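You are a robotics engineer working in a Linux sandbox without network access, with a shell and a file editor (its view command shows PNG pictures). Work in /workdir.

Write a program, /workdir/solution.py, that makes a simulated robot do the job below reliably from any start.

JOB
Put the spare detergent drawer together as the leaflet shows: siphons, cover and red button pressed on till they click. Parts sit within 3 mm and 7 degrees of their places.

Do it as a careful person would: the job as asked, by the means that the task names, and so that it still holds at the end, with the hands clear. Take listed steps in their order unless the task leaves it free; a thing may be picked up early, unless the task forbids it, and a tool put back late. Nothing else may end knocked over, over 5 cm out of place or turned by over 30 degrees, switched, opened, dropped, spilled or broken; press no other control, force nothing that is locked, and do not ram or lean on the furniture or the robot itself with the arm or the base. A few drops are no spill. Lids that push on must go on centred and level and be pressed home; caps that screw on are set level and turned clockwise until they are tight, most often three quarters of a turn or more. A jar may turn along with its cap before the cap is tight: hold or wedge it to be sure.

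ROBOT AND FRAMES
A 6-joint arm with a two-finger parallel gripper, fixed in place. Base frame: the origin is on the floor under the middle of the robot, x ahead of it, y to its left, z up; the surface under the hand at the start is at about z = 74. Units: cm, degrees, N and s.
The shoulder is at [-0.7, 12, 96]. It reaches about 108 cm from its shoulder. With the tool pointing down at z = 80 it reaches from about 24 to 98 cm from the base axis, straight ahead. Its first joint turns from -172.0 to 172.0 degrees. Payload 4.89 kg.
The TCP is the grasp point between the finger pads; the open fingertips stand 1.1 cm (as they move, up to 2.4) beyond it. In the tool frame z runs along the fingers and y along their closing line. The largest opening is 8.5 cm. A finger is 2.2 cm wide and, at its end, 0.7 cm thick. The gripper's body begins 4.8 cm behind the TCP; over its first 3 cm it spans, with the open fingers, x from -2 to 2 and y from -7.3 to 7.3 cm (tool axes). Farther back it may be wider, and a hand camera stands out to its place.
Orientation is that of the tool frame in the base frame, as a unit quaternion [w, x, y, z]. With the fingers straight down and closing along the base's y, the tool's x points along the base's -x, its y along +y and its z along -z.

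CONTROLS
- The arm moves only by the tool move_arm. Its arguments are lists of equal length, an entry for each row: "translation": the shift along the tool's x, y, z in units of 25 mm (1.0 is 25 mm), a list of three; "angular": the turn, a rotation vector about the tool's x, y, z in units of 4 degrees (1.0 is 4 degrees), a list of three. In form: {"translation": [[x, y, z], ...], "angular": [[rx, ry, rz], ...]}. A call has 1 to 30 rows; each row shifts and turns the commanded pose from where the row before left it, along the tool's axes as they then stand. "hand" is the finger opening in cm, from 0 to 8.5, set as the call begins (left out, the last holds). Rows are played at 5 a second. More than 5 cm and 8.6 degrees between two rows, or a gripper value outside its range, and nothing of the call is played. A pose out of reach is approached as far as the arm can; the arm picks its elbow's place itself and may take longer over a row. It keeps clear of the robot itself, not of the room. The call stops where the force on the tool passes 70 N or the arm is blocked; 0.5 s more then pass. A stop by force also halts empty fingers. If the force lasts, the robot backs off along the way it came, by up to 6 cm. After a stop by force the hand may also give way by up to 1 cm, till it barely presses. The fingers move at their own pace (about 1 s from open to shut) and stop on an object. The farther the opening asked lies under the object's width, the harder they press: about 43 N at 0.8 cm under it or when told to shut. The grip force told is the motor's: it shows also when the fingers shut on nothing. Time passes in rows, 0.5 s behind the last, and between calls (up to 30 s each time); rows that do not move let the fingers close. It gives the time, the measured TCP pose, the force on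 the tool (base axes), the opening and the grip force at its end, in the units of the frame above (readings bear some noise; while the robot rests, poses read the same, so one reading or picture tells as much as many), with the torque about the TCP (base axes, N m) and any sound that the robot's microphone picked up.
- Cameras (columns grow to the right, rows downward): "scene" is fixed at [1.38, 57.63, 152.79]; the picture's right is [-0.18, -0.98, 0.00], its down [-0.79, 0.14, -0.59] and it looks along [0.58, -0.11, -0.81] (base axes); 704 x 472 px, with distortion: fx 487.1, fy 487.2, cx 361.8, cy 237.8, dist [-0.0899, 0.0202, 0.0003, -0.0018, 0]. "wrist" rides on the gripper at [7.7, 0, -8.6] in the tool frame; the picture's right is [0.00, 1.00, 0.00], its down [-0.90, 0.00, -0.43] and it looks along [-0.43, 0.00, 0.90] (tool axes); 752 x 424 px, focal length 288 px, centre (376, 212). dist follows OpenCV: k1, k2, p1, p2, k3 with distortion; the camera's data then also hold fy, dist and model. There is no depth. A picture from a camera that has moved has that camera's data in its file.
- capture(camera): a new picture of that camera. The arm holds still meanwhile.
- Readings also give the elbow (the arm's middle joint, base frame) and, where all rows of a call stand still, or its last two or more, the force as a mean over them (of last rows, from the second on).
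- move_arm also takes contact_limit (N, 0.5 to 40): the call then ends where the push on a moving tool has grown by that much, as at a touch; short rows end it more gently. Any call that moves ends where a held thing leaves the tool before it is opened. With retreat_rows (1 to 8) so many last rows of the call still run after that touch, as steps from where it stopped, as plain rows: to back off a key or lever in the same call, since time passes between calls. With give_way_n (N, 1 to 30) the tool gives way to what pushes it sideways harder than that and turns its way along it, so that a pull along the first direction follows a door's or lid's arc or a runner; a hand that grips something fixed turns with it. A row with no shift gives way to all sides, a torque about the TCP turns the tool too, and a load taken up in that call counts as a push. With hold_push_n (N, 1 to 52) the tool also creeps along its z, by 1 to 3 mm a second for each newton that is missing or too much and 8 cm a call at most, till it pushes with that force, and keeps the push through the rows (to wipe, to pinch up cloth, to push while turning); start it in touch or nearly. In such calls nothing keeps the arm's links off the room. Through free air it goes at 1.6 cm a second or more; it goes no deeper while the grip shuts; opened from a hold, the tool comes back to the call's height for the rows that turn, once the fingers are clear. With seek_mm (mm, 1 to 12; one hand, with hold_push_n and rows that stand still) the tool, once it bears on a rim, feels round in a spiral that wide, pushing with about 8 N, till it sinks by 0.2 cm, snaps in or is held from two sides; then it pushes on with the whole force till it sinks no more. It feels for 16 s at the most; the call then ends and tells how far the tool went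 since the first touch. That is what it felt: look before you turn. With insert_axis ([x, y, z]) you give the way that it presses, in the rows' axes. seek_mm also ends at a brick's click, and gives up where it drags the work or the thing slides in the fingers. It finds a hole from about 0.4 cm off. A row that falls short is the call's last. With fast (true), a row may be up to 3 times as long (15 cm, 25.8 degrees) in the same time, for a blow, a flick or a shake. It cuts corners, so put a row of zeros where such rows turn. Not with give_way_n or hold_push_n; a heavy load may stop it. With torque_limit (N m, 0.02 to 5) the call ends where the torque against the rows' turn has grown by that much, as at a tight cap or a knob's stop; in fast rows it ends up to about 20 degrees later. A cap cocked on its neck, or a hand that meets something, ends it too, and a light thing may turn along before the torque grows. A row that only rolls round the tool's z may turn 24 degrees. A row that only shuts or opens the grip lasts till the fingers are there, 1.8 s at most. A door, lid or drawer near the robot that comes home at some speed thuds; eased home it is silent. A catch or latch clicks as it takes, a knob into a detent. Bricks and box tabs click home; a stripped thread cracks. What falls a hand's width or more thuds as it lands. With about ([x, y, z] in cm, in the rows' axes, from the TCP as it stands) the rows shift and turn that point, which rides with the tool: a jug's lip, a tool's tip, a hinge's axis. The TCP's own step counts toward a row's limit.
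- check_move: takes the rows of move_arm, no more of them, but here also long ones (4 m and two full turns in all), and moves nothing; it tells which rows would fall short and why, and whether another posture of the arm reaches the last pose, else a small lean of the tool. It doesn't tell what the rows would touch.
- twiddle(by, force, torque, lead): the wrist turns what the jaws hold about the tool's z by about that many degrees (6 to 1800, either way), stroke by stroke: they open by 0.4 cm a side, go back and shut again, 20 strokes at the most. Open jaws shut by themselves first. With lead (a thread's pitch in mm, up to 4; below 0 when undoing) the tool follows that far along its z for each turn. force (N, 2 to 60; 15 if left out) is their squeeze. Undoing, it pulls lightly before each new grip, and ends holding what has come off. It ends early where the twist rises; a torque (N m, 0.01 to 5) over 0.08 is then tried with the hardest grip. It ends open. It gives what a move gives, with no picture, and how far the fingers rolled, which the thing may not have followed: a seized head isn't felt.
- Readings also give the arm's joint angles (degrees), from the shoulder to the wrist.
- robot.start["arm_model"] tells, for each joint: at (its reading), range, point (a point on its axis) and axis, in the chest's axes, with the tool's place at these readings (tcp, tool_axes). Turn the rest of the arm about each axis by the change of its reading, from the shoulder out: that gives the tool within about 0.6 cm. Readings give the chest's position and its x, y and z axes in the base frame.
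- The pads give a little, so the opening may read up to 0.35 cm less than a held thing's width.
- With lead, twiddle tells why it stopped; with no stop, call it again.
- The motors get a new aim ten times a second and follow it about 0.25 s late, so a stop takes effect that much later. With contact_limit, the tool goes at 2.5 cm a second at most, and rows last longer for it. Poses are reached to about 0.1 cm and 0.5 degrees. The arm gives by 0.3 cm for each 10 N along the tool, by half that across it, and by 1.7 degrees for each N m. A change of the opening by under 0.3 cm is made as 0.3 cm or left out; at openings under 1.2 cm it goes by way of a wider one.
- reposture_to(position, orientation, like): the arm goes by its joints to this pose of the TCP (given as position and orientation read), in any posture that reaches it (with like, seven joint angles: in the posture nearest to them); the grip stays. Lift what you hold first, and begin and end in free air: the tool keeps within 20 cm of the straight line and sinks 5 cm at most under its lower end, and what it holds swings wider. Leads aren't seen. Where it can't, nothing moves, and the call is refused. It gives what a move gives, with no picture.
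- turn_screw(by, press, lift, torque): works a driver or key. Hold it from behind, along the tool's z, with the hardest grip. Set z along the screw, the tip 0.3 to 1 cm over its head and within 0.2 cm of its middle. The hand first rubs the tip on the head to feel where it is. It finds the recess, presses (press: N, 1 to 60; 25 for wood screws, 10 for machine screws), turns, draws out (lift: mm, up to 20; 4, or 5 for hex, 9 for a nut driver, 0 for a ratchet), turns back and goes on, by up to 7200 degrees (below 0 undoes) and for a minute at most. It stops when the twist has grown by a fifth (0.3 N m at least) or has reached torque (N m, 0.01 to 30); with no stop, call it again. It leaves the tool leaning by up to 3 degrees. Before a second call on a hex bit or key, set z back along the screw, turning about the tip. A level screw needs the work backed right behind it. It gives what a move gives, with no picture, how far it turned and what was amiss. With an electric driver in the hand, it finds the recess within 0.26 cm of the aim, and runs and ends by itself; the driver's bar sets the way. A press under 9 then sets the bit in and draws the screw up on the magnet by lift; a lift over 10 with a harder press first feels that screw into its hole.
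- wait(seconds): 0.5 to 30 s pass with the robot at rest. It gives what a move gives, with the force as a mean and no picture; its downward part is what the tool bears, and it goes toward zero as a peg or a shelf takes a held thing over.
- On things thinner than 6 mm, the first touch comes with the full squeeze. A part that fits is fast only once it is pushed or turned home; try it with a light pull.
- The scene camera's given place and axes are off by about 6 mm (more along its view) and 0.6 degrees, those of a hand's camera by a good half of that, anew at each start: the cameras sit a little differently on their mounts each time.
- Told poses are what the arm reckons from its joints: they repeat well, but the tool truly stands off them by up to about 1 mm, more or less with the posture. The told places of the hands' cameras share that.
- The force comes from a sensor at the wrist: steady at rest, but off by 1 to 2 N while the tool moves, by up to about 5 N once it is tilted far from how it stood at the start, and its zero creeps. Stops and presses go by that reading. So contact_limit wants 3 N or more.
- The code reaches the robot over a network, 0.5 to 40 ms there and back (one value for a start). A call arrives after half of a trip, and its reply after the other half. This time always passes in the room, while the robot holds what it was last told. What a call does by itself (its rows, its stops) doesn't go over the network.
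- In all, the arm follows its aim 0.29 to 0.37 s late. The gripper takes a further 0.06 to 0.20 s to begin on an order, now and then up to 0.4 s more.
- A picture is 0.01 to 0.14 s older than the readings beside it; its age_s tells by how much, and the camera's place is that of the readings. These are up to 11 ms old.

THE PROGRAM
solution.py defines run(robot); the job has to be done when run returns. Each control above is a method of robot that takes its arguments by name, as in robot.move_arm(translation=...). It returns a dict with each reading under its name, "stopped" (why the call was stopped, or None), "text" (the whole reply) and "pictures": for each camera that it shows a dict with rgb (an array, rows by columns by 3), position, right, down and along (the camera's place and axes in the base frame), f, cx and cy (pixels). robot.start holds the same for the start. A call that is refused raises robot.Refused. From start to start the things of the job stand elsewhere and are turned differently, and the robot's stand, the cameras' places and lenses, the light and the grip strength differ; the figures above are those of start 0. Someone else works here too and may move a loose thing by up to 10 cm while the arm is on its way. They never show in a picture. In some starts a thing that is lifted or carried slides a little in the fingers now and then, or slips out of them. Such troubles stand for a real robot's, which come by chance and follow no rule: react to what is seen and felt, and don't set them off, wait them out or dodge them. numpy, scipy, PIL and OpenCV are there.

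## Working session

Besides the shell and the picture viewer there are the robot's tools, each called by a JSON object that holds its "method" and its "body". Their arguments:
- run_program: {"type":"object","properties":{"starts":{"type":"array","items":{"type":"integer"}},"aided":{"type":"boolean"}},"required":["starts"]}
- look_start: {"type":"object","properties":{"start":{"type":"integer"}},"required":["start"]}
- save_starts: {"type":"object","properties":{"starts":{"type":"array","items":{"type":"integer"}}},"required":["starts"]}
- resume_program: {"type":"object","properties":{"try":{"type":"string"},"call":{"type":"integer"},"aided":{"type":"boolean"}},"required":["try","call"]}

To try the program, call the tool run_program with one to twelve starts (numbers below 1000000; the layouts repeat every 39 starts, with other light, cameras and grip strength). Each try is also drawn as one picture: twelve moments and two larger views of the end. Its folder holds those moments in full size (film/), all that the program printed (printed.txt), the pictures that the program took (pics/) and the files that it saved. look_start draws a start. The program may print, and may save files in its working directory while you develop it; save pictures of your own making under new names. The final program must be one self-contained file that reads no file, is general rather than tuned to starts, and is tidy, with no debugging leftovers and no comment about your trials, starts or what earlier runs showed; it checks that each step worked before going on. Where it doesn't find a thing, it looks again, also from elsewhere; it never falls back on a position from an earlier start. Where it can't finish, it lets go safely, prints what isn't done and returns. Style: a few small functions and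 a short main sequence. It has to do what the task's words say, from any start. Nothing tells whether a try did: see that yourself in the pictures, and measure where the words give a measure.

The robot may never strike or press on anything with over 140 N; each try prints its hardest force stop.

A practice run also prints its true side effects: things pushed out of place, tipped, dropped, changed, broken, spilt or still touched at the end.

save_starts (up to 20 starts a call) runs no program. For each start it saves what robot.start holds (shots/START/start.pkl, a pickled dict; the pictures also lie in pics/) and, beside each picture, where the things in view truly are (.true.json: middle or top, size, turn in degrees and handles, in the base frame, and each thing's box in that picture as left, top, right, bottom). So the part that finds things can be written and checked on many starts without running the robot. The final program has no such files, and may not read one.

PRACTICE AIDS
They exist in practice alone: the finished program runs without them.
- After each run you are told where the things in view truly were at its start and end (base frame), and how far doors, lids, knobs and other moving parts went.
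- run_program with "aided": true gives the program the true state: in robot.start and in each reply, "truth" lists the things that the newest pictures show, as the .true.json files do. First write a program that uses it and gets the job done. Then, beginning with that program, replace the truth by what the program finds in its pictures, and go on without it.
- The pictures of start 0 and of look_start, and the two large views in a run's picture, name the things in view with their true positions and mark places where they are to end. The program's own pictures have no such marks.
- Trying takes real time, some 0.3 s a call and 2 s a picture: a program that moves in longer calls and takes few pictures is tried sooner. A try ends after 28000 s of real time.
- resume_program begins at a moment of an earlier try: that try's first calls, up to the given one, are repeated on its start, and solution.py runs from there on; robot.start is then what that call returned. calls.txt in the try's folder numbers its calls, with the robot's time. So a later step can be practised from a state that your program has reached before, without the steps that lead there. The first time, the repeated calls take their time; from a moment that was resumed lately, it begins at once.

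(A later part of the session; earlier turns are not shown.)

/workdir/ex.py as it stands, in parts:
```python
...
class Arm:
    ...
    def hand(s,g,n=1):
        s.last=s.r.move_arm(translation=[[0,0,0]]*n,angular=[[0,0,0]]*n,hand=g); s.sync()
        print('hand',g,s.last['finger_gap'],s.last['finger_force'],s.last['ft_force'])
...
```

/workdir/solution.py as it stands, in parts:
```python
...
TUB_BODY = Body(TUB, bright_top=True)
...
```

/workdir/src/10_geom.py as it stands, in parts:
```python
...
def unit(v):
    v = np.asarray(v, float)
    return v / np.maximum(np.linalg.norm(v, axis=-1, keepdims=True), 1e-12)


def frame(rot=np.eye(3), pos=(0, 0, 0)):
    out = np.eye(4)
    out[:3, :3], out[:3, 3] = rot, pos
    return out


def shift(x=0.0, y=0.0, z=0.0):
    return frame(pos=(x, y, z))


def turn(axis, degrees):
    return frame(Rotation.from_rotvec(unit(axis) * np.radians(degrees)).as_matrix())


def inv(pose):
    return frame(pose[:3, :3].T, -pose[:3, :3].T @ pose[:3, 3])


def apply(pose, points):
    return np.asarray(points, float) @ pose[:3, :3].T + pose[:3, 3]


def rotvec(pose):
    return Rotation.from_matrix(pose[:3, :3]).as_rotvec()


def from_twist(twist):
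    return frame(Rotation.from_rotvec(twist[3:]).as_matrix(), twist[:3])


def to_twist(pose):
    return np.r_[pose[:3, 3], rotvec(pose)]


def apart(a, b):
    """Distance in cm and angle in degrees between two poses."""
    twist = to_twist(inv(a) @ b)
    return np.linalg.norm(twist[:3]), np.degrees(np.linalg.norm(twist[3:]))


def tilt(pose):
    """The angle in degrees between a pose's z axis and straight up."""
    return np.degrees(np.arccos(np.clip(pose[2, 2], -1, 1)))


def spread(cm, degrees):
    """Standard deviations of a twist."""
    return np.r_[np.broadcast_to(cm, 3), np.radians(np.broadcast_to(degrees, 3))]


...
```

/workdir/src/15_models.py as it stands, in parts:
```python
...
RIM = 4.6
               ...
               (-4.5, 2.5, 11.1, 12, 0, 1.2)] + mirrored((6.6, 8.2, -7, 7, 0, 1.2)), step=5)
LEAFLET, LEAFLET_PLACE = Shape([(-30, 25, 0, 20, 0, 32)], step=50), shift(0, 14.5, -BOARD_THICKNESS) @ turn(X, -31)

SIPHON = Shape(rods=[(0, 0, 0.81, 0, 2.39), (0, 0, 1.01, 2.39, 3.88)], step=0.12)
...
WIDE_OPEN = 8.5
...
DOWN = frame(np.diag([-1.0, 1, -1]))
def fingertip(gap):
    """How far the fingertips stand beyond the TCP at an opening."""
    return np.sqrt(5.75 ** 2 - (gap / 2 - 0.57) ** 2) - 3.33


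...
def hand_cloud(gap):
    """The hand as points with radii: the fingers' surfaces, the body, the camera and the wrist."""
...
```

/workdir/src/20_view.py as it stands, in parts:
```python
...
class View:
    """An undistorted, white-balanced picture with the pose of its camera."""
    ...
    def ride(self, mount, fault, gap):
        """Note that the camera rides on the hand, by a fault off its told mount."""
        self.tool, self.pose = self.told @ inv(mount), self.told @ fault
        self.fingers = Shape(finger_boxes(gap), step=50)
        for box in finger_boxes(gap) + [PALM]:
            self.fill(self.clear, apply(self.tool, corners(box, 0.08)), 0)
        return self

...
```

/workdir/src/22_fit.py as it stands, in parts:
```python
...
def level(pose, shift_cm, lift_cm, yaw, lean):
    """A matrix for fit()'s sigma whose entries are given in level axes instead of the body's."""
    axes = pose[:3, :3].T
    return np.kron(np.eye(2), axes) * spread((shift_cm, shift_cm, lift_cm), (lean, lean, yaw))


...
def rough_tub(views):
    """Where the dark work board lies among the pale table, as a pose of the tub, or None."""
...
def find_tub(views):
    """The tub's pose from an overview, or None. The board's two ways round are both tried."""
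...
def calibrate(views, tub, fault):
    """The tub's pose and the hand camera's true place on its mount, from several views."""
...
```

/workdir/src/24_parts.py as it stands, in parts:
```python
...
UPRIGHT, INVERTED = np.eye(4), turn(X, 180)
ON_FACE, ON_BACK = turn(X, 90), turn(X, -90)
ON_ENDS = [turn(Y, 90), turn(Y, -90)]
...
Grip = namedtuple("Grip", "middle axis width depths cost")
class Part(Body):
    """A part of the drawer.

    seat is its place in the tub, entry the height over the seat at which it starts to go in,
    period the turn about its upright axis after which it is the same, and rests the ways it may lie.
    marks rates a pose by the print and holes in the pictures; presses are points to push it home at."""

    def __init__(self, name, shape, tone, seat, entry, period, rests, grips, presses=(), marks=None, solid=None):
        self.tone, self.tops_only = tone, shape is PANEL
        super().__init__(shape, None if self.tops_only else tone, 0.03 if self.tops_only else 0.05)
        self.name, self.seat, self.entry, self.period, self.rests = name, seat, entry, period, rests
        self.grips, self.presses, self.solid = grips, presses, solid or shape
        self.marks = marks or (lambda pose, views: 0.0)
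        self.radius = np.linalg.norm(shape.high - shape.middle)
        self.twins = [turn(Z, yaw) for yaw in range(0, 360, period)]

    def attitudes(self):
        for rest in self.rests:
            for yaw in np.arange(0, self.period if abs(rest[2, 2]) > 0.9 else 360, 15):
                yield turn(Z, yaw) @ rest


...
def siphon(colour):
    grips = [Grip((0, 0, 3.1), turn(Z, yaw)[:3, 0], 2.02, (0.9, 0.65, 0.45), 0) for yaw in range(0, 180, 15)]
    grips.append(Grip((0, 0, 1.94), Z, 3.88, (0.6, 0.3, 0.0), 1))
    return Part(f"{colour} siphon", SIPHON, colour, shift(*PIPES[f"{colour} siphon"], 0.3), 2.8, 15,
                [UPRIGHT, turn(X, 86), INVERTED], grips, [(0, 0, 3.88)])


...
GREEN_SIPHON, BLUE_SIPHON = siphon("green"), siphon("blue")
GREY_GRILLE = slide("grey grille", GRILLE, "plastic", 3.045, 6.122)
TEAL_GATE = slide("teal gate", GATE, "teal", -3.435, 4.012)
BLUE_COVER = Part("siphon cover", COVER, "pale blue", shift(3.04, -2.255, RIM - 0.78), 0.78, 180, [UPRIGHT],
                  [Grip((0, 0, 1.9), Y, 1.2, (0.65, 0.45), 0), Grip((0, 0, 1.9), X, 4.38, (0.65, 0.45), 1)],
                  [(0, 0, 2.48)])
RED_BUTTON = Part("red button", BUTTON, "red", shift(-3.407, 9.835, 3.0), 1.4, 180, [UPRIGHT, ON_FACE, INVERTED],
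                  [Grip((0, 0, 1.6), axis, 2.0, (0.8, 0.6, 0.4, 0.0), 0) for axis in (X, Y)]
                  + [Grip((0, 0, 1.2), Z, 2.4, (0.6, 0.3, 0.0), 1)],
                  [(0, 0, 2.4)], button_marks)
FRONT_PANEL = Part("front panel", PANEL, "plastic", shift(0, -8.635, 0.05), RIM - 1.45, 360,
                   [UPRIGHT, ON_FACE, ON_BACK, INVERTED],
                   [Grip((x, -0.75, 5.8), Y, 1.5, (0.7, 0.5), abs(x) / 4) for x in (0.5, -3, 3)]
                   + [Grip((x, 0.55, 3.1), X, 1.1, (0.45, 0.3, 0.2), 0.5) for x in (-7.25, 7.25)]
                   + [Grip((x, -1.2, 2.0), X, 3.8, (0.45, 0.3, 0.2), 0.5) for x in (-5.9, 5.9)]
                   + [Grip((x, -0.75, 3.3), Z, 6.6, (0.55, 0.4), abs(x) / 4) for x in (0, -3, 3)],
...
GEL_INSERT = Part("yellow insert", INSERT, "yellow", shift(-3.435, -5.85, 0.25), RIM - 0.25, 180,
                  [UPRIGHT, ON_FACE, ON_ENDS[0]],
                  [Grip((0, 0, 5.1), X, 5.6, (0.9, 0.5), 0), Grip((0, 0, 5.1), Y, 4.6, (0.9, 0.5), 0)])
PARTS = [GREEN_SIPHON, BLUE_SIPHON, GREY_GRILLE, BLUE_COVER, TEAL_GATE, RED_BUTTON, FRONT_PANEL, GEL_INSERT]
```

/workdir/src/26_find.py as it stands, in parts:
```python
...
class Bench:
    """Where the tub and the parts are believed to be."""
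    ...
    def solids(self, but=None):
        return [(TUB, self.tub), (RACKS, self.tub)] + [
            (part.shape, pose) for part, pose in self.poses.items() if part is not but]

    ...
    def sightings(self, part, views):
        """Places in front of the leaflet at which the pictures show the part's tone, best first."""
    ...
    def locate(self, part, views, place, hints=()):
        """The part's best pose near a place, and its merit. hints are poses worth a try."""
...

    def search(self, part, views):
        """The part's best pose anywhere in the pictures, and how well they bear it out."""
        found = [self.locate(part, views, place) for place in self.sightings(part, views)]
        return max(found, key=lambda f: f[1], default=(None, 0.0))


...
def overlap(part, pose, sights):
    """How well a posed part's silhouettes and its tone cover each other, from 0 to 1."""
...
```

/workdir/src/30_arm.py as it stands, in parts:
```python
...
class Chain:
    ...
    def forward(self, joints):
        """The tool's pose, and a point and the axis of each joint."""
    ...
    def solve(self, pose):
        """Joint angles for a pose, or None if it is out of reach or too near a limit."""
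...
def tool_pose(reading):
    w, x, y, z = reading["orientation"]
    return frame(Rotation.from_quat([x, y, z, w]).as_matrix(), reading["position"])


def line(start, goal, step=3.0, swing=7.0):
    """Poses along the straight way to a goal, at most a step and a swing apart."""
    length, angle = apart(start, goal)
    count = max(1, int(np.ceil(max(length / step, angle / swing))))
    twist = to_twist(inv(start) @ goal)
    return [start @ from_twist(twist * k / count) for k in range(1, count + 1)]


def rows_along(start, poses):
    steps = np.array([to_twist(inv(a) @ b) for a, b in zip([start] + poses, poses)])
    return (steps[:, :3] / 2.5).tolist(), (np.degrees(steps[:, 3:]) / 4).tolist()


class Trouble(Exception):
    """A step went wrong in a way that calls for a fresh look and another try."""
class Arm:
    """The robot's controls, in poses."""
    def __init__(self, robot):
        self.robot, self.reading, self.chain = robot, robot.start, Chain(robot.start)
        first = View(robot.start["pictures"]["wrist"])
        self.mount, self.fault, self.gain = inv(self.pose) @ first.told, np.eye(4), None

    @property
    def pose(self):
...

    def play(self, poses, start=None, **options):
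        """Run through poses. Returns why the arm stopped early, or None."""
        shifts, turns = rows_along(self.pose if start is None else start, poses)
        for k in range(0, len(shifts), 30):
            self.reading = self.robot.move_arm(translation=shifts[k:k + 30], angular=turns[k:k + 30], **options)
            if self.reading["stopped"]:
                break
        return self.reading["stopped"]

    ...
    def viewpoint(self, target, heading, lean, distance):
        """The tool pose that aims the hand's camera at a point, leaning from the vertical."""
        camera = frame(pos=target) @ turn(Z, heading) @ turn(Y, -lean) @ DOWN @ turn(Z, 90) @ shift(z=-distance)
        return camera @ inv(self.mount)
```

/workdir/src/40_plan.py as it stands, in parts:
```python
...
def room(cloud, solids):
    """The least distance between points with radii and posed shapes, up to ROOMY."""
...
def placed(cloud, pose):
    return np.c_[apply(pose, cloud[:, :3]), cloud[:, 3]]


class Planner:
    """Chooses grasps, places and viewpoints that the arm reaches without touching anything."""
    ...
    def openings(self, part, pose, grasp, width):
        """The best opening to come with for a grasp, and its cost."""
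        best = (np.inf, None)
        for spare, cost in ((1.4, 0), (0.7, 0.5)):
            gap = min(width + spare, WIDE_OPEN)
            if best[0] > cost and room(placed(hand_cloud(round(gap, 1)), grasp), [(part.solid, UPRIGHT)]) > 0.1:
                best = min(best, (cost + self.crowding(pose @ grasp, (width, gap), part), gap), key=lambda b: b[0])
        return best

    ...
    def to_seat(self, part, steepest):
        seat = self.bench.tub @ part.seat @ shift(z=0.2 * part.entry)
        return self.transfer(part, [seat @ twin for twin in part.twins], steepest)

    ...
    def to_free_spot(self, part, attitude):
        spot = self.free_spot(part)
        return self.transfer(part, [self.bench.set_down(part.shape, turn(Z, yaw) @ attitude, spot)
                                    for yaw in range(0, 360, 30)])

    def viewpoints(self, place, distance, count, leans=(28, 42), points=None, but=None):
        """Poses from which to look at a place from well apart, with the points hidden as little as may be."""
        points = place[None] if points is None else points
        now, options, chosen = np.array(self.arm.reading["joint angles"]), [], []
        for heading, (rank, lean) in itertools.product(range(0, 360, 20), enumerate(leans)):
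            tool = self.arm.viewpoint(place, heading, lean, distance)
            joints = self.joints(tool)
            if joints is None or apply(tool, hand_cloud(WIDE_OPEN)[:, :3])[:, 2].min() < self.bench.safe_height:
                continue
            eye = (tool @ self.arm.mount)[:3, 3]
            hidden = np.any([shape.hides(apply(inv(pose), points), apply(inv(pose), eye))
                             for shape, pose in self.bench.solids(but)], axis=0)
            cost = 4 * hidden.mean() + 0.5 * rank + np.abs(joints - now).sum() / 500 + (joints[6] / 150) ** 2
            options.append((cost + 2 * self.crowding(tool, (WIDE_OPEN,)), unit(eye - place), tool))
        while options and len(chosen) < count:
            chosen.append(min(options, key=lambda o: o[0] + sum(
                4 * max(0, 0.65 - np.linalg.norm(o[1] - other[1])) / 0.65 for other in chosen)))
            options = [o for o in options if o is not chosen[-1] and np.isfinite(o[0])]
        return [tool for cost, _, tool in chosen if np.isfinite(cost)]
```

View /workdir/tmp/a.png

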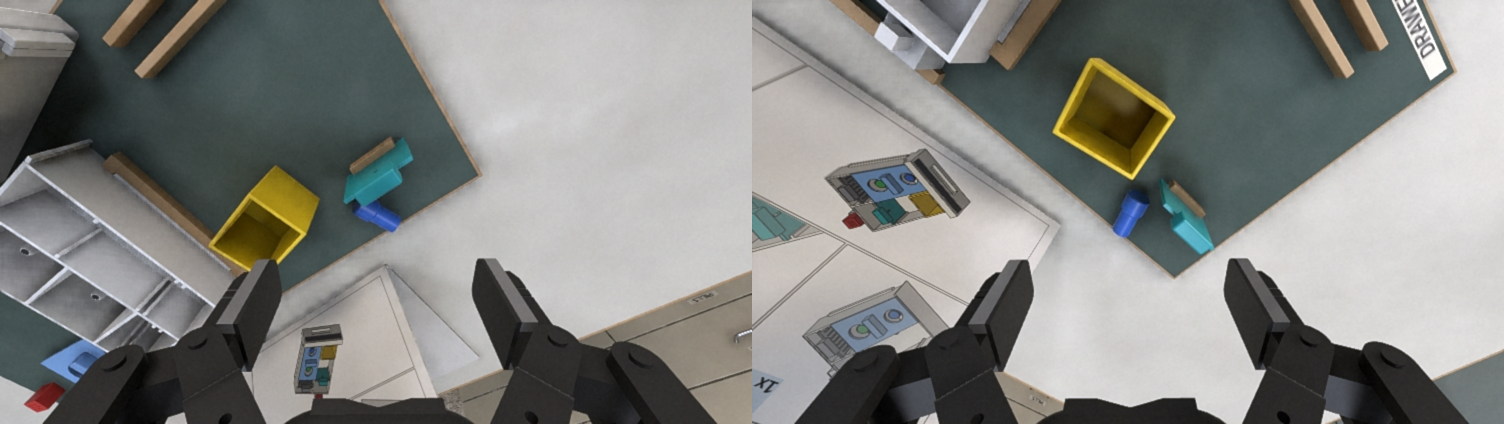

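```bash
cd /workdir && python - <<'E'
s=open('src/24_parts.py').read()
s=s.replace('''    grips = [Grip((0, 0, 3.1), turn(Z, yaw)[:3, 0], 2.02, (0.9, 0.65, 0.45), 0) for yaw in range(0, 180, 15)]
''','''    grips = [Grip((0, 0, z), turn(Z, yaw)[:3, 0], width, (0.9, 0.65, 0.45), cost)
             for yaw in range(0, 180, 15) for z, width, cost in ((3.1, 2.02, 0), (1.0, 1.62, 2))]
''')
open('src/24_parts.py','w').write(s)
s=open('src/40_plan.py').read()
s=s.replace('''            if best[0] > cost and room(placed(hand_cloud(round(gap, 1)), grasp), [(part.solid, UPRIGHT)]) > 0.1:''','''            if best[0] > cost and all(room(placed(hand_cloud(round(g, 1)), grasp), [(part.solid, UPRIGHT)]) > least
                                      for g, least in ((gap, 0.1), (width, -0.1))):''')
open('src/40_plan.py','w').write(s)

s=open('src/30_arm.py').read()
a=s.index('    def play')
s=s[:a]+'''    def play(self, poses, **options):
        """Run through poses. Returns why the arm stopped early, or None."""
        shifts, turns = rows_along(self.pose, poses)
        for k in range(0, len(shifts), 30):
            self.reading = self.robot.move_arm(translation=shifts[k:k + 30], angular=turns[k:k + 30], **options)
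            self.clicked |= "click" in self.reading["text"].lower()
            if self.reading["stopped"]:
                break
        return self.reading["stopped"]

    def move(self, poses, **options):
        """Run through poses and come to rest, where nothing should be in the way."""
        reason = self.play(poses + poses[-1:], **options)
        if reason:
            raise Trouble(reason)

    def slide(self, way, step=2.0, **options):
        """Shift the hand without turning it. Returns why it stopped early, or None."""
        return self.play(line(self.pose, shift(*way) @ self.pose, step), **options)

    def align(self, goal):
        """Go to a pose close by. The arm ignores very small steps, so the way leads over a detour."""
        start = self.pose
        if apart(start, goal)[1] > 0.3:
            self.move([shift(z=0.3) @ goal @ turn(Z, 1.5), shift(z=0.3) @ goal @ turn(Z, 1.5), goal])
        else:
            goal = frame(start[:3, :3], goal[:3, 3])
            self.move([shift(z=0.3) @ goal, shift(z=0.3) @ goal, goal])

    def swing(self, start, goal):
        """Poses along a straight line, with the hand turning the way that its joints allow."""
        joints, target = np.array(self.reading["joint angles"]), self.chain.solve(goal)
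        if target is None:
            raise Trouble("a pose is out of reach")
        count = int(max(apart(start, goal)[0] / 3, np.abs(target - joints).sum() / 12, 1)) + 1
        error = rotvec(inv(self.chain.forward(joints)[0]) @ start)
        return [frame((self.chain.forward(joints + s * (target - joints))[0]
                       @ from_twist(np.r_[0, 0, 0, (1 - s) * error]))[:3, :3],
                      start[:3, 3] + s * (goal[:3, 3] - start[:3, 3])) for s in np.linspace(0, 1, count + 1)[1:]]

    def set_gap(self, gap):
        self.play([self.pose], hand=float(np.clip(gap, 0, WIDE_OPEN)))

    def look(self):
        view = View(self.robot.capture(camera="wrist")["pictures"]["wrist"], self.gain)
        return view.ride(self.mount, self.fault, self.gap)

'''+s[s.index('    def viewpoint'):]
s=s.replace('''np.eye(4), None
''','''np.eye(4), None
        self.clicked = False
''')
open('src/30_arm.py','w').write(s)
E
cat > src/50_work.py <<'E'
# ---------------------------------------------------------------- looking and moving about

SURE = 0.58


class Worker:
    """The arm at the bench: it travels, looks, and keeps track of the part in the hand."""

    def __init__(self, arm, tub):
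        self.arm, self.bench = arm, Bench(tub)
        self.planner = Planner(arm, self.bench)
        self.held, self.in_hand, self.done = None, None, set()

    def over(self, tool):
        """The pose straight above at which the hand and its load clear everything on the bench."""
        cloud = hand_cloud(round(self.arm.gap, 1))
        if self.held:
            load = apply(self.in_hand, self.held.shape.corners)
            cloud = np.vstack([cloud, np.c_[load, np.zeros(len(load))]])
        lowest = (apply(tool, cloud[:, :3])[:, 2] - cloud[:, 3]).min()
        tool = shift(z=max(0, self.bench.safe_height - lowest)) @ tool
        depth = -room(placed(cloud, tool), [(LEAFLET, self.bench.tub @ LEAFLET_PLACE)])
        return shift(z=2 * max(0, depth)) @ tool

    def rise(self):
        high = self.over(self.arm.pose)
        if high[2, 3] > self.arm.pose[2, 3] + 0.3:
            self.arm.move(line(self.arm.pose, high, 1.5))

    def travel(self, goal, gap=None):
        """Go up, across and down to a pose; the fingers may take another opening on the way across."""
        self.rise()
        poses = [self.arm.pose]
        for pose in self.arm.swing(self.arm.pose, self.over(goal)):
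            poses += line(poses[-1], self.over(pose), 4.0, 8.0)
        self.arm.move(poses[1:], **({} if gap is None else {"hand": float(gap)}))
        if self.arm.pose[2, 3] > goal[2, 3] + 0.3:
            self.arm.move(line(self.arm.pose, goal, 1.5), contact_limit=10)
        if apart(self.arm.pose, goal)[0] > 1:
            raise Trouble("the arm fell short")

    def tour(self, viewpoints):
        views = []
        for tool in viewpoints:
            self.travel(tool, WIDE_OPEN)
            views.append(self.arm.look())
        return views

    def learn_camera(self):
        """Look at the tub from several sides to fix both its pose and the hand camera's."""
        middle = apply(self.bench.tub, (0, 0, RIM))
        views = self.tour(self.planner.viewpoints(middle, 23, 3) + self.planner.viewpoints(middle, 27, 1, (55, 48))
                          + self.planner.viewpoints(middle, 21, 1, (3, 12, 20)))
        for _ in range(2):
            self.bench.tub, self.arm.fault, count = calibrate(views, self.bench.tub, self.arm.fault)
        for view in views:
            view.pose = view.told @ self.arm.fault
        return views if count >= 3 else []

    def survey(self, views=(), places=((24, 0), (0, -18), (-24, -6))):
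        """Look over the whole bench and note where the loose parts are."""
        stops = [self.planner.viewpoints(apply(self.bench.tub, (x, y, 0)), 36, 1, (15, 28, 42)) for x, y in places]
        self.review(list(views) + self.tour(sum(stops, [])))

    def review(self, views, but=None):
        """Bring the places of the loose parts up to date with what the pictures show."""
        for part in sorted(PARTS, key=lambda p: p.tone == "plastic"):
            if part in self.done or part is but:
                continue
            known = self.bench.poses.get(part)
            if known is None and part is GREY_GRILLE:
                pose, merit = self.bench.locate(part, views, apply(self.bench.tub, GRILLE_RACK))
            elif known is None or self.bench.doubted(part, views):
                pose, merit = self.bench.search(part, views)
            else:
                continue
            if merit > 0.35:
                self.bench.poses[part] = pose

    def examine(self, part):
        """Find a loose part and measure its pose from close by."""
        for attempt in range(4):
            if part not in self.bench.poses:
                self.survey(places=((24, 0), (0, -18), (-24, -6)) + ((-22, 12), (22, -22), (22, 12), (0, 0))[:2 * attempt])
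            if part in self.bench.poses and self.measure(part, 2 + bool(attempt)):
                return
        raise Trouble(f"the {part.name} is not to be seen")

    def measure(self, part, count):
        guess = self.bench.poses.pop(part)
        place, points = apply(guess, part.shape.middle), apply(guess, part.shape.skin[::7])
        count += part is FRONT_PANEL
        views = self.tour(self.planner.viewpoints(place, 20 + part.radius * 0.7, count, points=points))
        self.review(views, but=part)
        pose, merit = self.bench.locate(part, views, place, [guess])
        if merit < SURE:
            pose, merit = max((pose, merit), self.bench.search(part, views), key=lambda found: found[1])
        if merit > 0.35:
            self.bench.poses[part] = self.bench.levelled(part, pose, views)
        return merit > SURE - 0.08 * (count - 2) and np.linalg.norm(apply(pose, part.shape.middle) - place) < 5
E
cat > src/60_skills.py <<'E'
# ---------------------------------------------------------------- handling

def pick(worker, part, plan):
    """Take a part as planned, after a last look from just above it."""
    arm, bench = worker.arm, worker.bench
    pose = bench.poses[part]
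    worker.travel(shift(z=3.5) @ pose @ plan.grasp, plan.opening)
    view = arm.look()
    seen, share = fit(part, pose, [view], level(pose, 0.2, 0.03, 2, 0.4), bench.solids(part), search=8)
    if share < 0.3 or apart(seen @ plan.grasp, pose @ plan.grasp)[0] > 0.8:
        raise Trouble(f"the {part.name} has moved")
    bench.poses[part], goal = seen, seen @ plan.grasp
    arm.align(shift(z=3.0) @ goal)
    if arm.slide(goal[:3, 3] - arm.pose[:3, 3], 0.5, contact_limit=7) and apart(arm.pose, goal)[0] > 0.2:
        raise Trouble(f"the fingers met something over the {part.name}")
    arm.set_gap(plan.width - 1.0)
    if not -0.45 < arm.gap - plan.width < 0.2:
        arm.set_gap(plan.opening)
        raise Trouble(f"the fingers missed the {part.name}")
    worker.held, worker.in_hand = part, inv(goal) @ bench.poses.pop(part)
    worker.width = plan.width
    worker.rise()


def sense_load(worker, view):
    """Measure how the held part sits in the fingers, in which it may have slid."""
    arm, part = worker.arm, worker.held
    if arm.gap < worker.width - 0.6:
        raise Trouble(f"the {part.name} slipped out")
    guess = arm.pose @ worker.in_hand
    axes = np.kron(np.eye(2), worker.in_hand[:3, :3].T)
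    lever = np.eye(6)
    lever[:3, 3:] = np.cross(np.eye(3), worker.in_hand[:3, :3] @ part.shape.middle + worker.in_hand[:3, 3]
                             - Z * (fingertip(worker.width) - 0.7))
    pose, share = fit(part, guess, [view], axes @ lever * spread((0.1, 0.06, 0.1), (0.7, 1.5, 0.7)), search=5)
    wide, more = fit(part, guess, [view], axes @ lever * spread((0.4, 0.06, 0.5), (0.7, 8, 0.7)), search=25)
    if more > share + 0.08:
        pose, share = wide, more
    if share < 0.25:
        raise Trouble(f"the {part.name} is not seen in the hand")
    worker.in_hand = inv(arm.pose) @ pose


def let_go(worker, way_out=Z):
    """Open the fingers a little and draw them off the part."""
    arm = worker.arm
    worker.bench.poses[worker.held] = arm.pose @ worker.in_hand
    arm.set_gap(worker.width + 0.7)
    worker.held = None
    arm.slide(2.5 * unit(way_out), 0.5)


def put_down(worker, plan, picked_at):
    """Stand the held part on the table."""
    arm = worker.arm
    worker.travel(shift(z=1.5) @ plan.target @ inv(worker.in_hand))
    sense_load(worker, arm.look())
    arm.align(shift(z=0.8) @ plan.target @ inv(worker.in_hand))
    arm.slide(-1.3 * Z, 0.15, contact_limit=4)
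    let_go(worker, (plan.target @ inv(picked_at))[:3, 2] + 0.5 * Z)


def aim(worker, twin):
    """Line the held part up over its seat, by pictures that show both. Returns the seat's pose."""
    arm, bench, part = worker.arm, worker.bench, worker.held
    for _ in range(4):
        view = arm.look()
        sense_load(worker, view)
        screens = [(part.shape, arm.pose @ worker.in_hand)] + bench.solids()[2:]
        tub, share = fit(TUB_BODY, bench.tub, [view], spread((0.1, 0.1, 0.08), (0.1, 0.1, 0.2)), screens, search=6)
        if share < 0.3:
            raise Trouble("the tub is not where it was")
        seat = tub @ part.seat @ twin
        goal = seat @ shift(z=part.entry + 0.6) @ inv(worker.in_hand)
        distance, angle = apart(arm.pose, goal)
        if angle > 0.3 or distance > 0.3:
            arm.align(goal)
        if angle < 1 and distance < 0.3:
            break
    return seat


def insert(worker, plan):
    """Lower the held part into its seat as far as it goes lightly, and let go of it."""
    arm, part = worker.arm, worker.held
    twin = min(part.twins, key=lambda t: apart(worker.bench.tub @ part.seat @ t, plan.target)[1])
    worker.travel(worker.bench.tub @ part.seat @ twin @ shift(z=part.entry + 0.6) @ inv(worker.in_hand))
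    for nudge in NUDGES:
        seat = aim(worker, twin)
        foot = (arm.pose @ worker.in_hand)[:3, 3]
        arm.slide(apply(seat, (*nudge, part.entry + 0.3)) - foot, 0.3)
        arm.slide(-(part.entry + 0.6) * seat[:3, 2], 0.3, contact_limit=8)
        height = (inv(seat) @ arm.pose @ worker.in_hand)[2, 3]
        if height < part.entry - 0.35:
            return let_go(worker)
        arm.slide(0.8 * Z, 0.4)
    raise Trouble(f"the {part.name} does not go in")


NUDGES = [(0, 0), (0, 0), (0.1, 0), (-0.1, 0), (0, 0.1), (0, -0.1)]


def press(worker, part):
    """Push a part home with the shut fingertips. Returns whether it clicked."""
    arm, bench = worker.arm, worker.bench
    for point in part.presses:
        top = apply(bench.poses[part], point)
        now = arm.pose
        tools = [frame(pos=top + fingertip(0) * Z) @ frame(bench.tub[:3, :3]) @ turn(Z, yaw) @ DOWN
                 for yaw in range(0, 360, 90)]
        tool = min((t for t in tools if worker.planner.joints(t) is not None), key=lambda t: apart(t, now)[1])
        worker.travel(shift(z=1.0) @ tool, 0.0)
        arm.slide(-2.5 * Z, 0.3, contact_limit=5)
        arm.clicked = False
        for force in (20, 35, 50):
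            arm.play([arm.pose] * 5, hold_push_n=force)
            if arm.clicked:
                break
        arm.slide(4 * Z, 1.0)
    return arm.clicked


def assemble(worker, part):
    bench, planner = worker.bench, worker.planner
    for _ in range(6):
        worker.examine(part)
        pose = bench.poses[part]
        plan = planner.to_seat(part, 5)
        seating = plan is not None
        plan = plan or planner.to_free_spot(part, UPRIGHT) or planner.to_free_spot(part, part.rest_of(pose))
        pick(worker, part, plan)
        if not seating:
            put_down(worker, plan, pose)
            continue
        insert(worker, plan)
        if part.presses:
            press(worker, part)
        worker.done.add(part)
        return True


def set_up(robot):
    arm = Arm(robot)
    pictures = robot.start["pictures"]
    board = rough_tub([View(pictures["scene"]), View(pictures["wrist"]).ride(arm.mount, arm.fault, arm.gap)])
    if board[:2, 1] @ board[:2, 3] < 0:
        board = board @ turn(Z, 180)
    worker = Worker(arm, board)
    view, = worker.tour([arm.viewpoint(board[:3, 3], np.degrees(np.arctan2(board[1, 1], board[0, 1])), 12, 45)])
    arm.gain = view.gain
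    worker.bench.tub = find_tub([view])
    views = worker.learn_camera()
    view.pose = view.told @ arm.fault
    worker.survey([view] + views)
    return worker
E
python - <<'E'
s=open('/workdir/src/26_find.py').read()
s=s.replace('''    def search(self''','''    def doubted(self, part, views):
        """Whether the pictures show the part elsewhere than believed, or show its place empty."""
        pose = self.poses[part]
        place = apply(pose, part.shape.middle)
        if any(np.linalg.norm((other - place)[:2]) > part.radius + 2 for other in self.sightings(part, views)[:1]):
            return True
        sights = self.sights(part, views, place)
        return bool(sights) and overlap(part, pose, sights) < 0.45

    def levelled(self, part, pose, views):
        """The pose made exact where the part plainly lies flat; a round part is rolled to its plain attitude."""
        about = shift(*part.shape.middle)
        if part.shape is SIPHON:
            pose = pose @ turn(Z, np.degrees(np.arctan2(*(pose[2, :2] if 30 < tilt(pose) < 150 else (0, 1)))) * -1)
        up = part.rest_of(pose)[2, :3]
        lean = np.cross(up, pose[2, :3])
        if np.linalg.norm(lean) * part.radius < 0.12:
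            pose = pose @ about @ from_twist(np.r_[0, 0, 0, lean]) @ inv(about)
            pose = fit(part, pose, views, level(pose, 0.2, 0.2, 2, 0.02), self.solids(but=part), reaches=(2, 1.5))[0]
        return pose

    def search(self''')
open('/workdir/src/26_find.py','w').write(s)
s=open('/workdir/src/24_parts.py').read()
s=s.replace('''    def attitudes(self):''','''    def rest_of(self, pose):
        """The way of lying that is nearest to a pose."""
        return max((rest @ twin for rest in self.rests for twin in self.twins), key=lambda r: r[2, :3] @ pose[2, :3])

    def attitudes(self):''')
s=s.replace('[UPRIGHT, ON_FACE, INVERTED],\n','[UPRIGHT, ON_FACE, ON_ENDS[0], INVERTED],\n')
open('/workdir/src/24_parts.py','w').write(s)
s=open('/workdir/src/15_models.py').read()
s=s.replace('LEAFLET, LEAFLET_PLACE','GRILLE_RACK = (25.0, -7.7, 3.0)\nLEAFLET, LEAFLET_PLACE')
open('/workdir/src/15_models.py','w').write(s)
E
cat > dev.py <<'E'
# ---- development wrapper (not part of the solution)
import sys as _sys, pickle as _pickle, time as _time, traceback as _tb, os as _os
np.set_printoptions(precision=2,suppress=True,linewidth=170)
_LOG=open('log.txt','w'); _S={'n':0,'pic':0,'w':None,'truth':{},'t':0}
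_TN={GREEN_SIPHON:'green siphon',BLUE_SIPHON:'blue siphon',GREY_GRILLE:'grey powder grille',BLUE_COVER:'pale blue siphon cover',TEAL_GATE:'teal liquid gate',RED_BUTTON:'red release button',FRONT_PANEL:'drawer front panel',GEL_INSERT:'yellow gel insert'}
def L(*a): print(*a,file=_LOG,flush=True)
def _tw(p):
    t=to_twist(p); return f'{t[:3]} {np.degrees(t[3:]).round(1)}'
class _Robot:
    def __init__(s,r): s.r=r; s.start=r.start; s.Refused=r.Refused
    def __getattr__(s,name):
        f=getattr(s.r,name)
        def call(**k):
            _S['n']+=1; r=f(**k)
            for t in r.get('truth') or []: _S['truth'][t['name']]=t
            if name=='capture':
                _S['pic']+=1; _S['last']=r['pictures'][k['camera']]
            else:
                o={a:b for a,b in k.items() if a not in('translation','angular')}
                w=_S['w']; p=tool_pose(r); loc=apply(inv(w.bench.tub),p[:3,3]) if w else p[:3,3]
                tx=r['text']; snd=[l for l in tx.split('\n') if 'sound' in l.lower() or 'click' in l.lower() or 'thud' in l.lower() or 'seek' in l.lower() or 'sank' in l.lower()]
                L(f"   #{_S['n']} t{r.get('t',0):.0f} {len(k.get('translation',[]))}r {o} -> {loc} tilt {180-tilt(p):.1f} F{np.array(r['ft_force']).round(0)} gap {r['finger_gap']:.2f}/{r['finger_force']:.0f}", (r['stopped'] or '')[:70], ' '.join(snd)[:200])
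            return r
        return call
def _wrap(owner,name,after=None):
    f=getattr(owner,name) if not isinstance(owner,dict) else owner[name]
    def g(*a,**k):
        if not after: L(name.upper(),*[x.name for x in a if isinstance(x,Part)])
        r=f(*a,**k)
        if after: after(r,*a,**k)
        return r
    if isinstance(owner,dict): owner[name]=g
    else: setattr(owner,name,g)
def _look(v,arm):
    v.n=_S['n']; w=_S['w']
    _pickle.dump(dict(pic=_S['last'],gain=v.gain,mount=arm.mount,fault=arm.fault,gap=arm.gap,tool=arm.pose,tub=w and w.bench.tub,poses=w and {p.name:x for p,x in w.bench.poses.items()},held=w and w.held and (w.held.name,w.in_hand,w.width),truth=dict(_S['truth'])),open(f'v{v.n:03d}.pkl','wb'))
    L(f'   #{v.n} picture')
def _vs(part,pose):
    t=_S['truth'].get(_TN[part])
    if not t or pose is None: return ''
    return f"vs truth {apply(pose,part.shape.middle)-t['centre']} tilt {t.get('tilt')}"
def _where(part,pose):
    if pose is None: return 'None'
    p=inv(_S['w'].bench.tub)@pose
    return f'{apply(p,part.shape.middle)} tilt {tilt(p):.1f} yaw {np.degrees(np.arctan2(p[1,0],p[0,0])):.0f} {_vs(part,pose)}'
_wrap(Arm,'look',_look)
_wrap(Worker,'__init__',lambda r,w,*a: _S.update(w=w))
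_wrap(Bench,'locate',lambda r,b,part,*a: L(f'  locate {part.name} {r[1]:.2f}',_where(part,r[0])))
_wrap(Planner,'transfer',lambda r,pl,part,*a: L('  plan',part.name,r and f'w{r.width} open {r.opening:.1f} lean {180-tilt(pl.bench.poses[part]@r.grasp):.0f}->{180-tilt(r.target@r.grasp):.0f} tip {apply(r.grasp,(0,0,fingertip(r.width)))} to {apply(inv(pl.bench.tub),r.target[:3,3])}'))
_fit=fit
def fit(body,guess,views,*a,**k):
    r=_fit(body,guess,views,*a,**k); who=_sys._getframe(1).f_code.co_name
    if who not in('rate','calibrate','levelled'):
        L(f"  fit[{who}] {getattr(body,'name','tub')} share {r[1]:.2f} moved {_tw(inv(guess)@r[0])}",_vs(body,r[0]) if isinstance(body,Part) else '')
        if who not in ('<listcomp>',): _pickle.dump((getattr(body,'name','tub'),[getattr(v,'n',0) for v in views],guess,r[0]),open(f'fits.pkl','ab'))
    return r
for _n in ('pick','put_down','insert','press','let_go','assemble'): _wrap(globals(),_n)
_ti=Trouble.__init__
def _tinit(s,*a): L('TROUBLE',*a); _ti(s,*a)
Trouble.__init__=_tinit
_run=run
def run(robot):
    t0=_time.process_time()
    try: _run(_Robot(robot))
    except Exception: L(_tb.format_exc()); print(_tb.format_exc()[-600:])
    L('cpu',_time.process_time()-t0)
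E
cat > src/90_main.py <<'E'
def run(robot):
    worker = set_up(robot)
    for part in PARTS:
        assemble(worker, part)
    worker.tour(worker.planner.viewpoints(apply(worker.bench.tub, (0, 0, RIM)), 20, 3))
E
python build.py dev.py && python t14.py 16 | cut -c1-100
```

```text
16 siph:UP w2.0+1.4 41 1s | siph:SHIFT w1.6+1.4 5 2s | gril:seat w1.2+1.4 1 0s | cove:seat w1.2+1.4 
```

{"method": "run_program", "body": {"starts": [0], "aided": true}}

```text
start 0: the program ran to its end; ended at 487 s after 247 calls; force stops 0; side effects: none; picture: runs/010_start0/film.png
truly, at the start (base frame, cm): teal liquid gate middle [42.5, 71.5, 78.0], turned -45.0 degrees; grey powder grille middle [68.0, 26.9, 78.0], turned -45.0 degrees; yellow gel insert middle [40.7, 64.1, 78.0], turned -138.0 degrees; drawer front panel middle [29.5, 48.6, 77.9], turned -168.0 degrees; blue siphon middle [43.5, 59.0, 77.0], turned -45.0 degrees; green siphon middle [48.6, 32.1, 74.9], turned 5.0 degrees; pale blue siphon cover middle [67.3, 39.7, 76.3], turned 63.0 degrees; red release button middle [81.0, 41.7, 76.3], turned -73.0 degrees; detergent drawer tub middle [56.5, 50.9, 77.4], turned -45.0 degrees; drawer work board middle [54.8, 49.1, 75.1], turned -45.0 degrees; drawer leaflet middle [73.4, 69.2, 87.3], turned -50.0 degrees
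truly, at the end (base frame, cm): teal liquid gate middle [56.0, 55.3, 78.4], turned -45.0 degrees; grey powder grille middle [62.1, 52.2, 78.4], turned -45.0 degrees; yellow gel insert middle [49.2, 48.3, 78.4], turned 135.0 degrees; drawer front panel middle [49.2, 43.8, 78.5], turned -45.0 degrees; blue siphon middle [54.0, 44.1, 77.5], turned -91.0 degrees; green siphon middle [58.3, 48.4, 77.5], turned -24.0 degrees; pale blue siphon cover middle [56.2, 46.3, 80.4], turned 135.0 degrees; red release button middle [60.2, 59.3, 79.3], turned -46.0 degrees; detergent drawer tub middle [56.5, 50.9, 77.4], turned -45.0 degrees; drawer work board middle [54.8, 49.2, 75.1], turned -45.0 degrees; drawer leaflet middle [73.4, 69.2, 87.3], turned -50.0 degrees
```

```bash
cd /workdir; wc runs/010_start0/log.txt; sed -n '/ASSEMBLE green/,/ASSEMBLE blue/p' runs/010_start0/log.txt | cut -c1-260
```

```text
  375  5100 28199 runs/010_start0/log.txt
ASSEMBLE green siphon
   #20 t56 14r {'hand': 8.5} -> [  6.74 -19.66  10.56] tilt 2.4 F[-0.  0.  0.] gap 8.50/0  
   #21 picture
   #22 t62 23r {'hand': 8.5} -> [  9.77 -18.13  10.65] tilt 2.4 F[ 0. -0.  0.] gap 8.50/0  
   #23 picture
  locate green siphon 0.83 [  7.66 -17.6   -0.18] tilt 86.1 yaw 63 vs truth [0.01 0.1  0.2 ] tilt 86
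  plan green siphon None
  plan green siphon w2.02 open 3.4 lean 41->45 tip [ 0.   -0.07  2.25] to [ 24.  -25.   -1.1]
PICK green siphon
   #24 t69 30r {'hand': 3.42} -> [  9.46 -18.37  10.97] tilt 31.5 F[-0. -2.  1.] gap 3.43/0  
   #25 t72 11r {'hand': 3.42} -> [  9.32 -18.48   9.35] tilt 41.0 F[-1. -3.  2.] gap 3.43/0  
   #26 t75 4r {'contact_limit': 10} -> [  9.34 -18.47   5.14] tilt 41.0 F[-0. -3.  2.] gap 3.43/0  
   #27 picture
  fit[pick] green siphon share 0.78 moved [-0.   -0.    0.08] [0.3 0.2 0. ] vs truth [0.04 0.03 0.19] tilt 86
   #28 t76 4r {} -> [  9.41 -18.41   4.53] tilt 41.3 F[-1. -3.  2.] gap 3.43/0  
   #29 t78 6r {'contact_limit': 7} -> [  9.4  -18.48   1.58] tilt 41.3 F[-2. -3.  2.] gap 3.43/0  
   #30 t79 1r {'hand': 1.02} -> [  9.4  -18.49   1.57] tilt 41.3 F[-2. -3.  2.] gap 1.93/34  
   #31 t81 7r {} -> [  9.37 -18.56  10.52] tilt 41.3 F[-1. -3.  1.] gap 1.93/33  
PUT_DOWN
   #32 t85 14r {} -> [ 22.4  -24.48  11.79] tilt 45.1 F[-1.  2. -0.] gap 1.93/34  
   #33 t88 6r {'contact_limit': 10} -> [ 22.44 -24.64   4.32] tilt 45.1 F[-1.  3.  1.] gap 1.93/33  
   #34 picture
  fit[sense_load] green siphon share 0.74 moved [ 0.   -0.01  0.18] [ 1.6  0.  -0. ] vs truth [-0.03  0.11  0.17] tilt 0
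  fit[sense_load] green siphon share 0.73 moved [0.01 0.02 0.21] [ 0.1 -0.1 -0. ] vs truth [-0.08  0.19  0.2 ] tilt 0
   #35 t90 4r {} -> [ 22.35 -24.51   3.46] tilt 46.7 F[-1.  2.  1.] gap 1.93/33  
   #36 t92 9r {'contact_limit': 4} -> [ 22.37 -24.51   2.68] tilt 46.6 F[-1.  2.  1.] gap 1.93/33 stopped in row 8: the force on the tool changed by as much as was aske 
LET_GO
   #37 t94 1r {'hand': 2.7199999999999998} -> [ 22.37 -24.51   2.68] tilt 46.3 F[-1.  2.  1.] gap 2.73/0  
   #38 t95 5r {} -> [ 20.18 -23.92   3.96] tilt 46.3 F[-2.  2.  0.] gap 2.73/0  
   #39 t97 6r {} -> [ 20.22 -23.93  10.24] tilt 46.3 F[-1.  2.  0.] gap 2.73/0  
   #40 t101 15r {'hand': 8.5} -> [ 22.12 -25.85  11.66] tilt 2.9 F[0. 0. 0.] gap 8.50/0  
   #41 picture
   #42 t106 23r {'hand': 8.5} -> [ 25.31 -26.74  11.61] tilt 2.6 F[-0.  0.  0.] gap 8.50/0  
   #43 picture
  locate red button 0.78 [24.12 14.78  0.21] tilt 3.6 yaw 165 vs truth [ 2.14  1.81 -0.81] tilt 0
  locate red button 0.79 [24.09 14.69  0.23] tilt 2.4 yaw 166 vs truth [ 2.05  1.77 -0.78] tilt 0
  locate front panel 0.28 [ 28.96 -41.62   2.31] tilt 11.8 yaw 170 vs truth [ 17.24 -48.45  -0.31] tilt 6
  locate green siphon 0.76 [ 24.15 -24.91   0.77] tilt 1.0 yaw 38 vs truth [0.03 0.08 0.15] tilt 0
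  plan green siphon w2.02 open 3.4 lean 0->0 tip [0.  0.  2.2] to [3.04 0.81 0.86]
PICK green siphon
   #44 t113 15r {'hand': 3.42} -> [ 24.17 -24.95   8.87] tilt 0.2 F[0. 0. 0.] gap 3.39/0  
   #45 t114 3r {'contact_limit': 10} -> [ 24.11 -24.9    6.91] tilt 0.2 F[-0. -0.  0.] gap 3.39/0  
   #46 picture
  fit[pick] green siphon share 0.63 moved [ 0.03  0.01 -0.03] [ 0.2 -0.4  0.1] vs truth [0.04 0.06 0.14] tilt 0
   #47 t116 4r {} -> [ 24.18 -24.93   6.49] tilt 0.7 F[ 0. -0.  0.] gap 3.39/0  
   #48 t118 7r {'contact_limit': 7} -> [ 24.14 -24.93   3.32] tilt 0.7 F[ 0. -0.  1.] gap 3.39/0  
   #49 t119 1r {'hand': 1.02} -> [ 24.14 -24.93   3.33] tilt 0.7 F[0. 0. 1.] gap 1.96/36  
   #50 t122 8r {} -> [ 24.28 -24.93  12.46] tilt 0.5 F[-0. -0.  0.] gap 1.96/35  
INSERT
   #51 t125 13r {} -> [ 2.99  0.88 12.47] tilt 0.1 F[-0. -1.  1.] gap 1.96/36  
   #52 t127 4r {'contact_limit': 10} -> [3.01 0.79 8.23] tilt 0.1 F[-1. -0.  1.] gap 1.96/35  
   #53 picture
  fit[sense_load] green siphon share 0.52 moved [ 0.07 -0.02 -0.01] [-0.8  0.2 -0. ] vs truth [ 0.08  0.13 -0.05] tilt 1
  fit[sense_load] green siphon share 0.46 moved [ 0.18  0.04 -0.33] [-2.6  3.5 -0. ] vs truth [ 0.26  0.31 -0.38] tilt 1
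  fit[aim] tub share 0.93 moved [ 0.01 -0.02  0.05] [ 0.  0. -0.] 
   #54 t129 4r {} -> [3.07 0.63 8.4 ] tilt 1.1 F[-0. -0.  0.] gap 1.96/35  
   #55 t130 2r {} -> [3.08 0.8  8.04] tilt 1.1 F[-0. -1.  1.] gap 1.96/35  
   #56 t133 12r {'contact_limit': 8} -> [3.04 0.8  5.02] tilt 1.0 F[-0. -1.  7.] gap 1.96/35  
LET_GO
   #57 t135 1r {'hand': 2.7199999999999998} -> [3.05 0.81 5.03] tilt 1.1 F[-0. -1.  1.] gap 2.69/0  
   #58 t136 6r {} -> [3.   0.73 7.16] tilt 1.1 F[ 0. -1.  0.] gap 2.69/0  
PRESS green siphon
   #59 t138 4r {} -> [ 2.91  0.73 10.22] tilt 1.1 F[ 0. -1.  0.] gap 2.69/0  
   #60 t139 3r {'hand': 0.0} -> [ 3.15  0.88 10.22] tilt 0.1 F[-0. -1.  1.] gap 0.00/34  
   #61 t141 3r {'contact_limit': 10} -> [3.03 0.93 7.64] tilt 0.2 F[ 0. -1.  1.] gap 0.00/34  
   #62 t142 9r {'contact_limit': 5} -> [3.02 0.88 6.72] tilt 0.1 F[ 0. -0.  1.] gap 0.00/34 stopped in row 5: the force on the tool changed by as much as was aske 
   #63 t144 5r {'hold_push_n': 20} -> [3.03 0.92 6.59] tilt 0.2 F[-4. -3. 20.] gap 0.00/33  
   #64 t146 5r {'hold_push_n': 35} -> [3.04 0.93 6.58] tilt 0.2 F[-7. -5. 34.] gap 0.00/33  
   #65 t147 5r {'hold_push_n': 50} -> [3.04 0.94 6.57] tilt 0.2 F[-11.  -8.  49.] gap 0.00/33  
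   #66 t149 4r {} -> [3.06 0.88 8.24] tilt 0.1 F[ 0. -1. -0.] gap 0.00/35  
ASSEMBLE blue siphon
```

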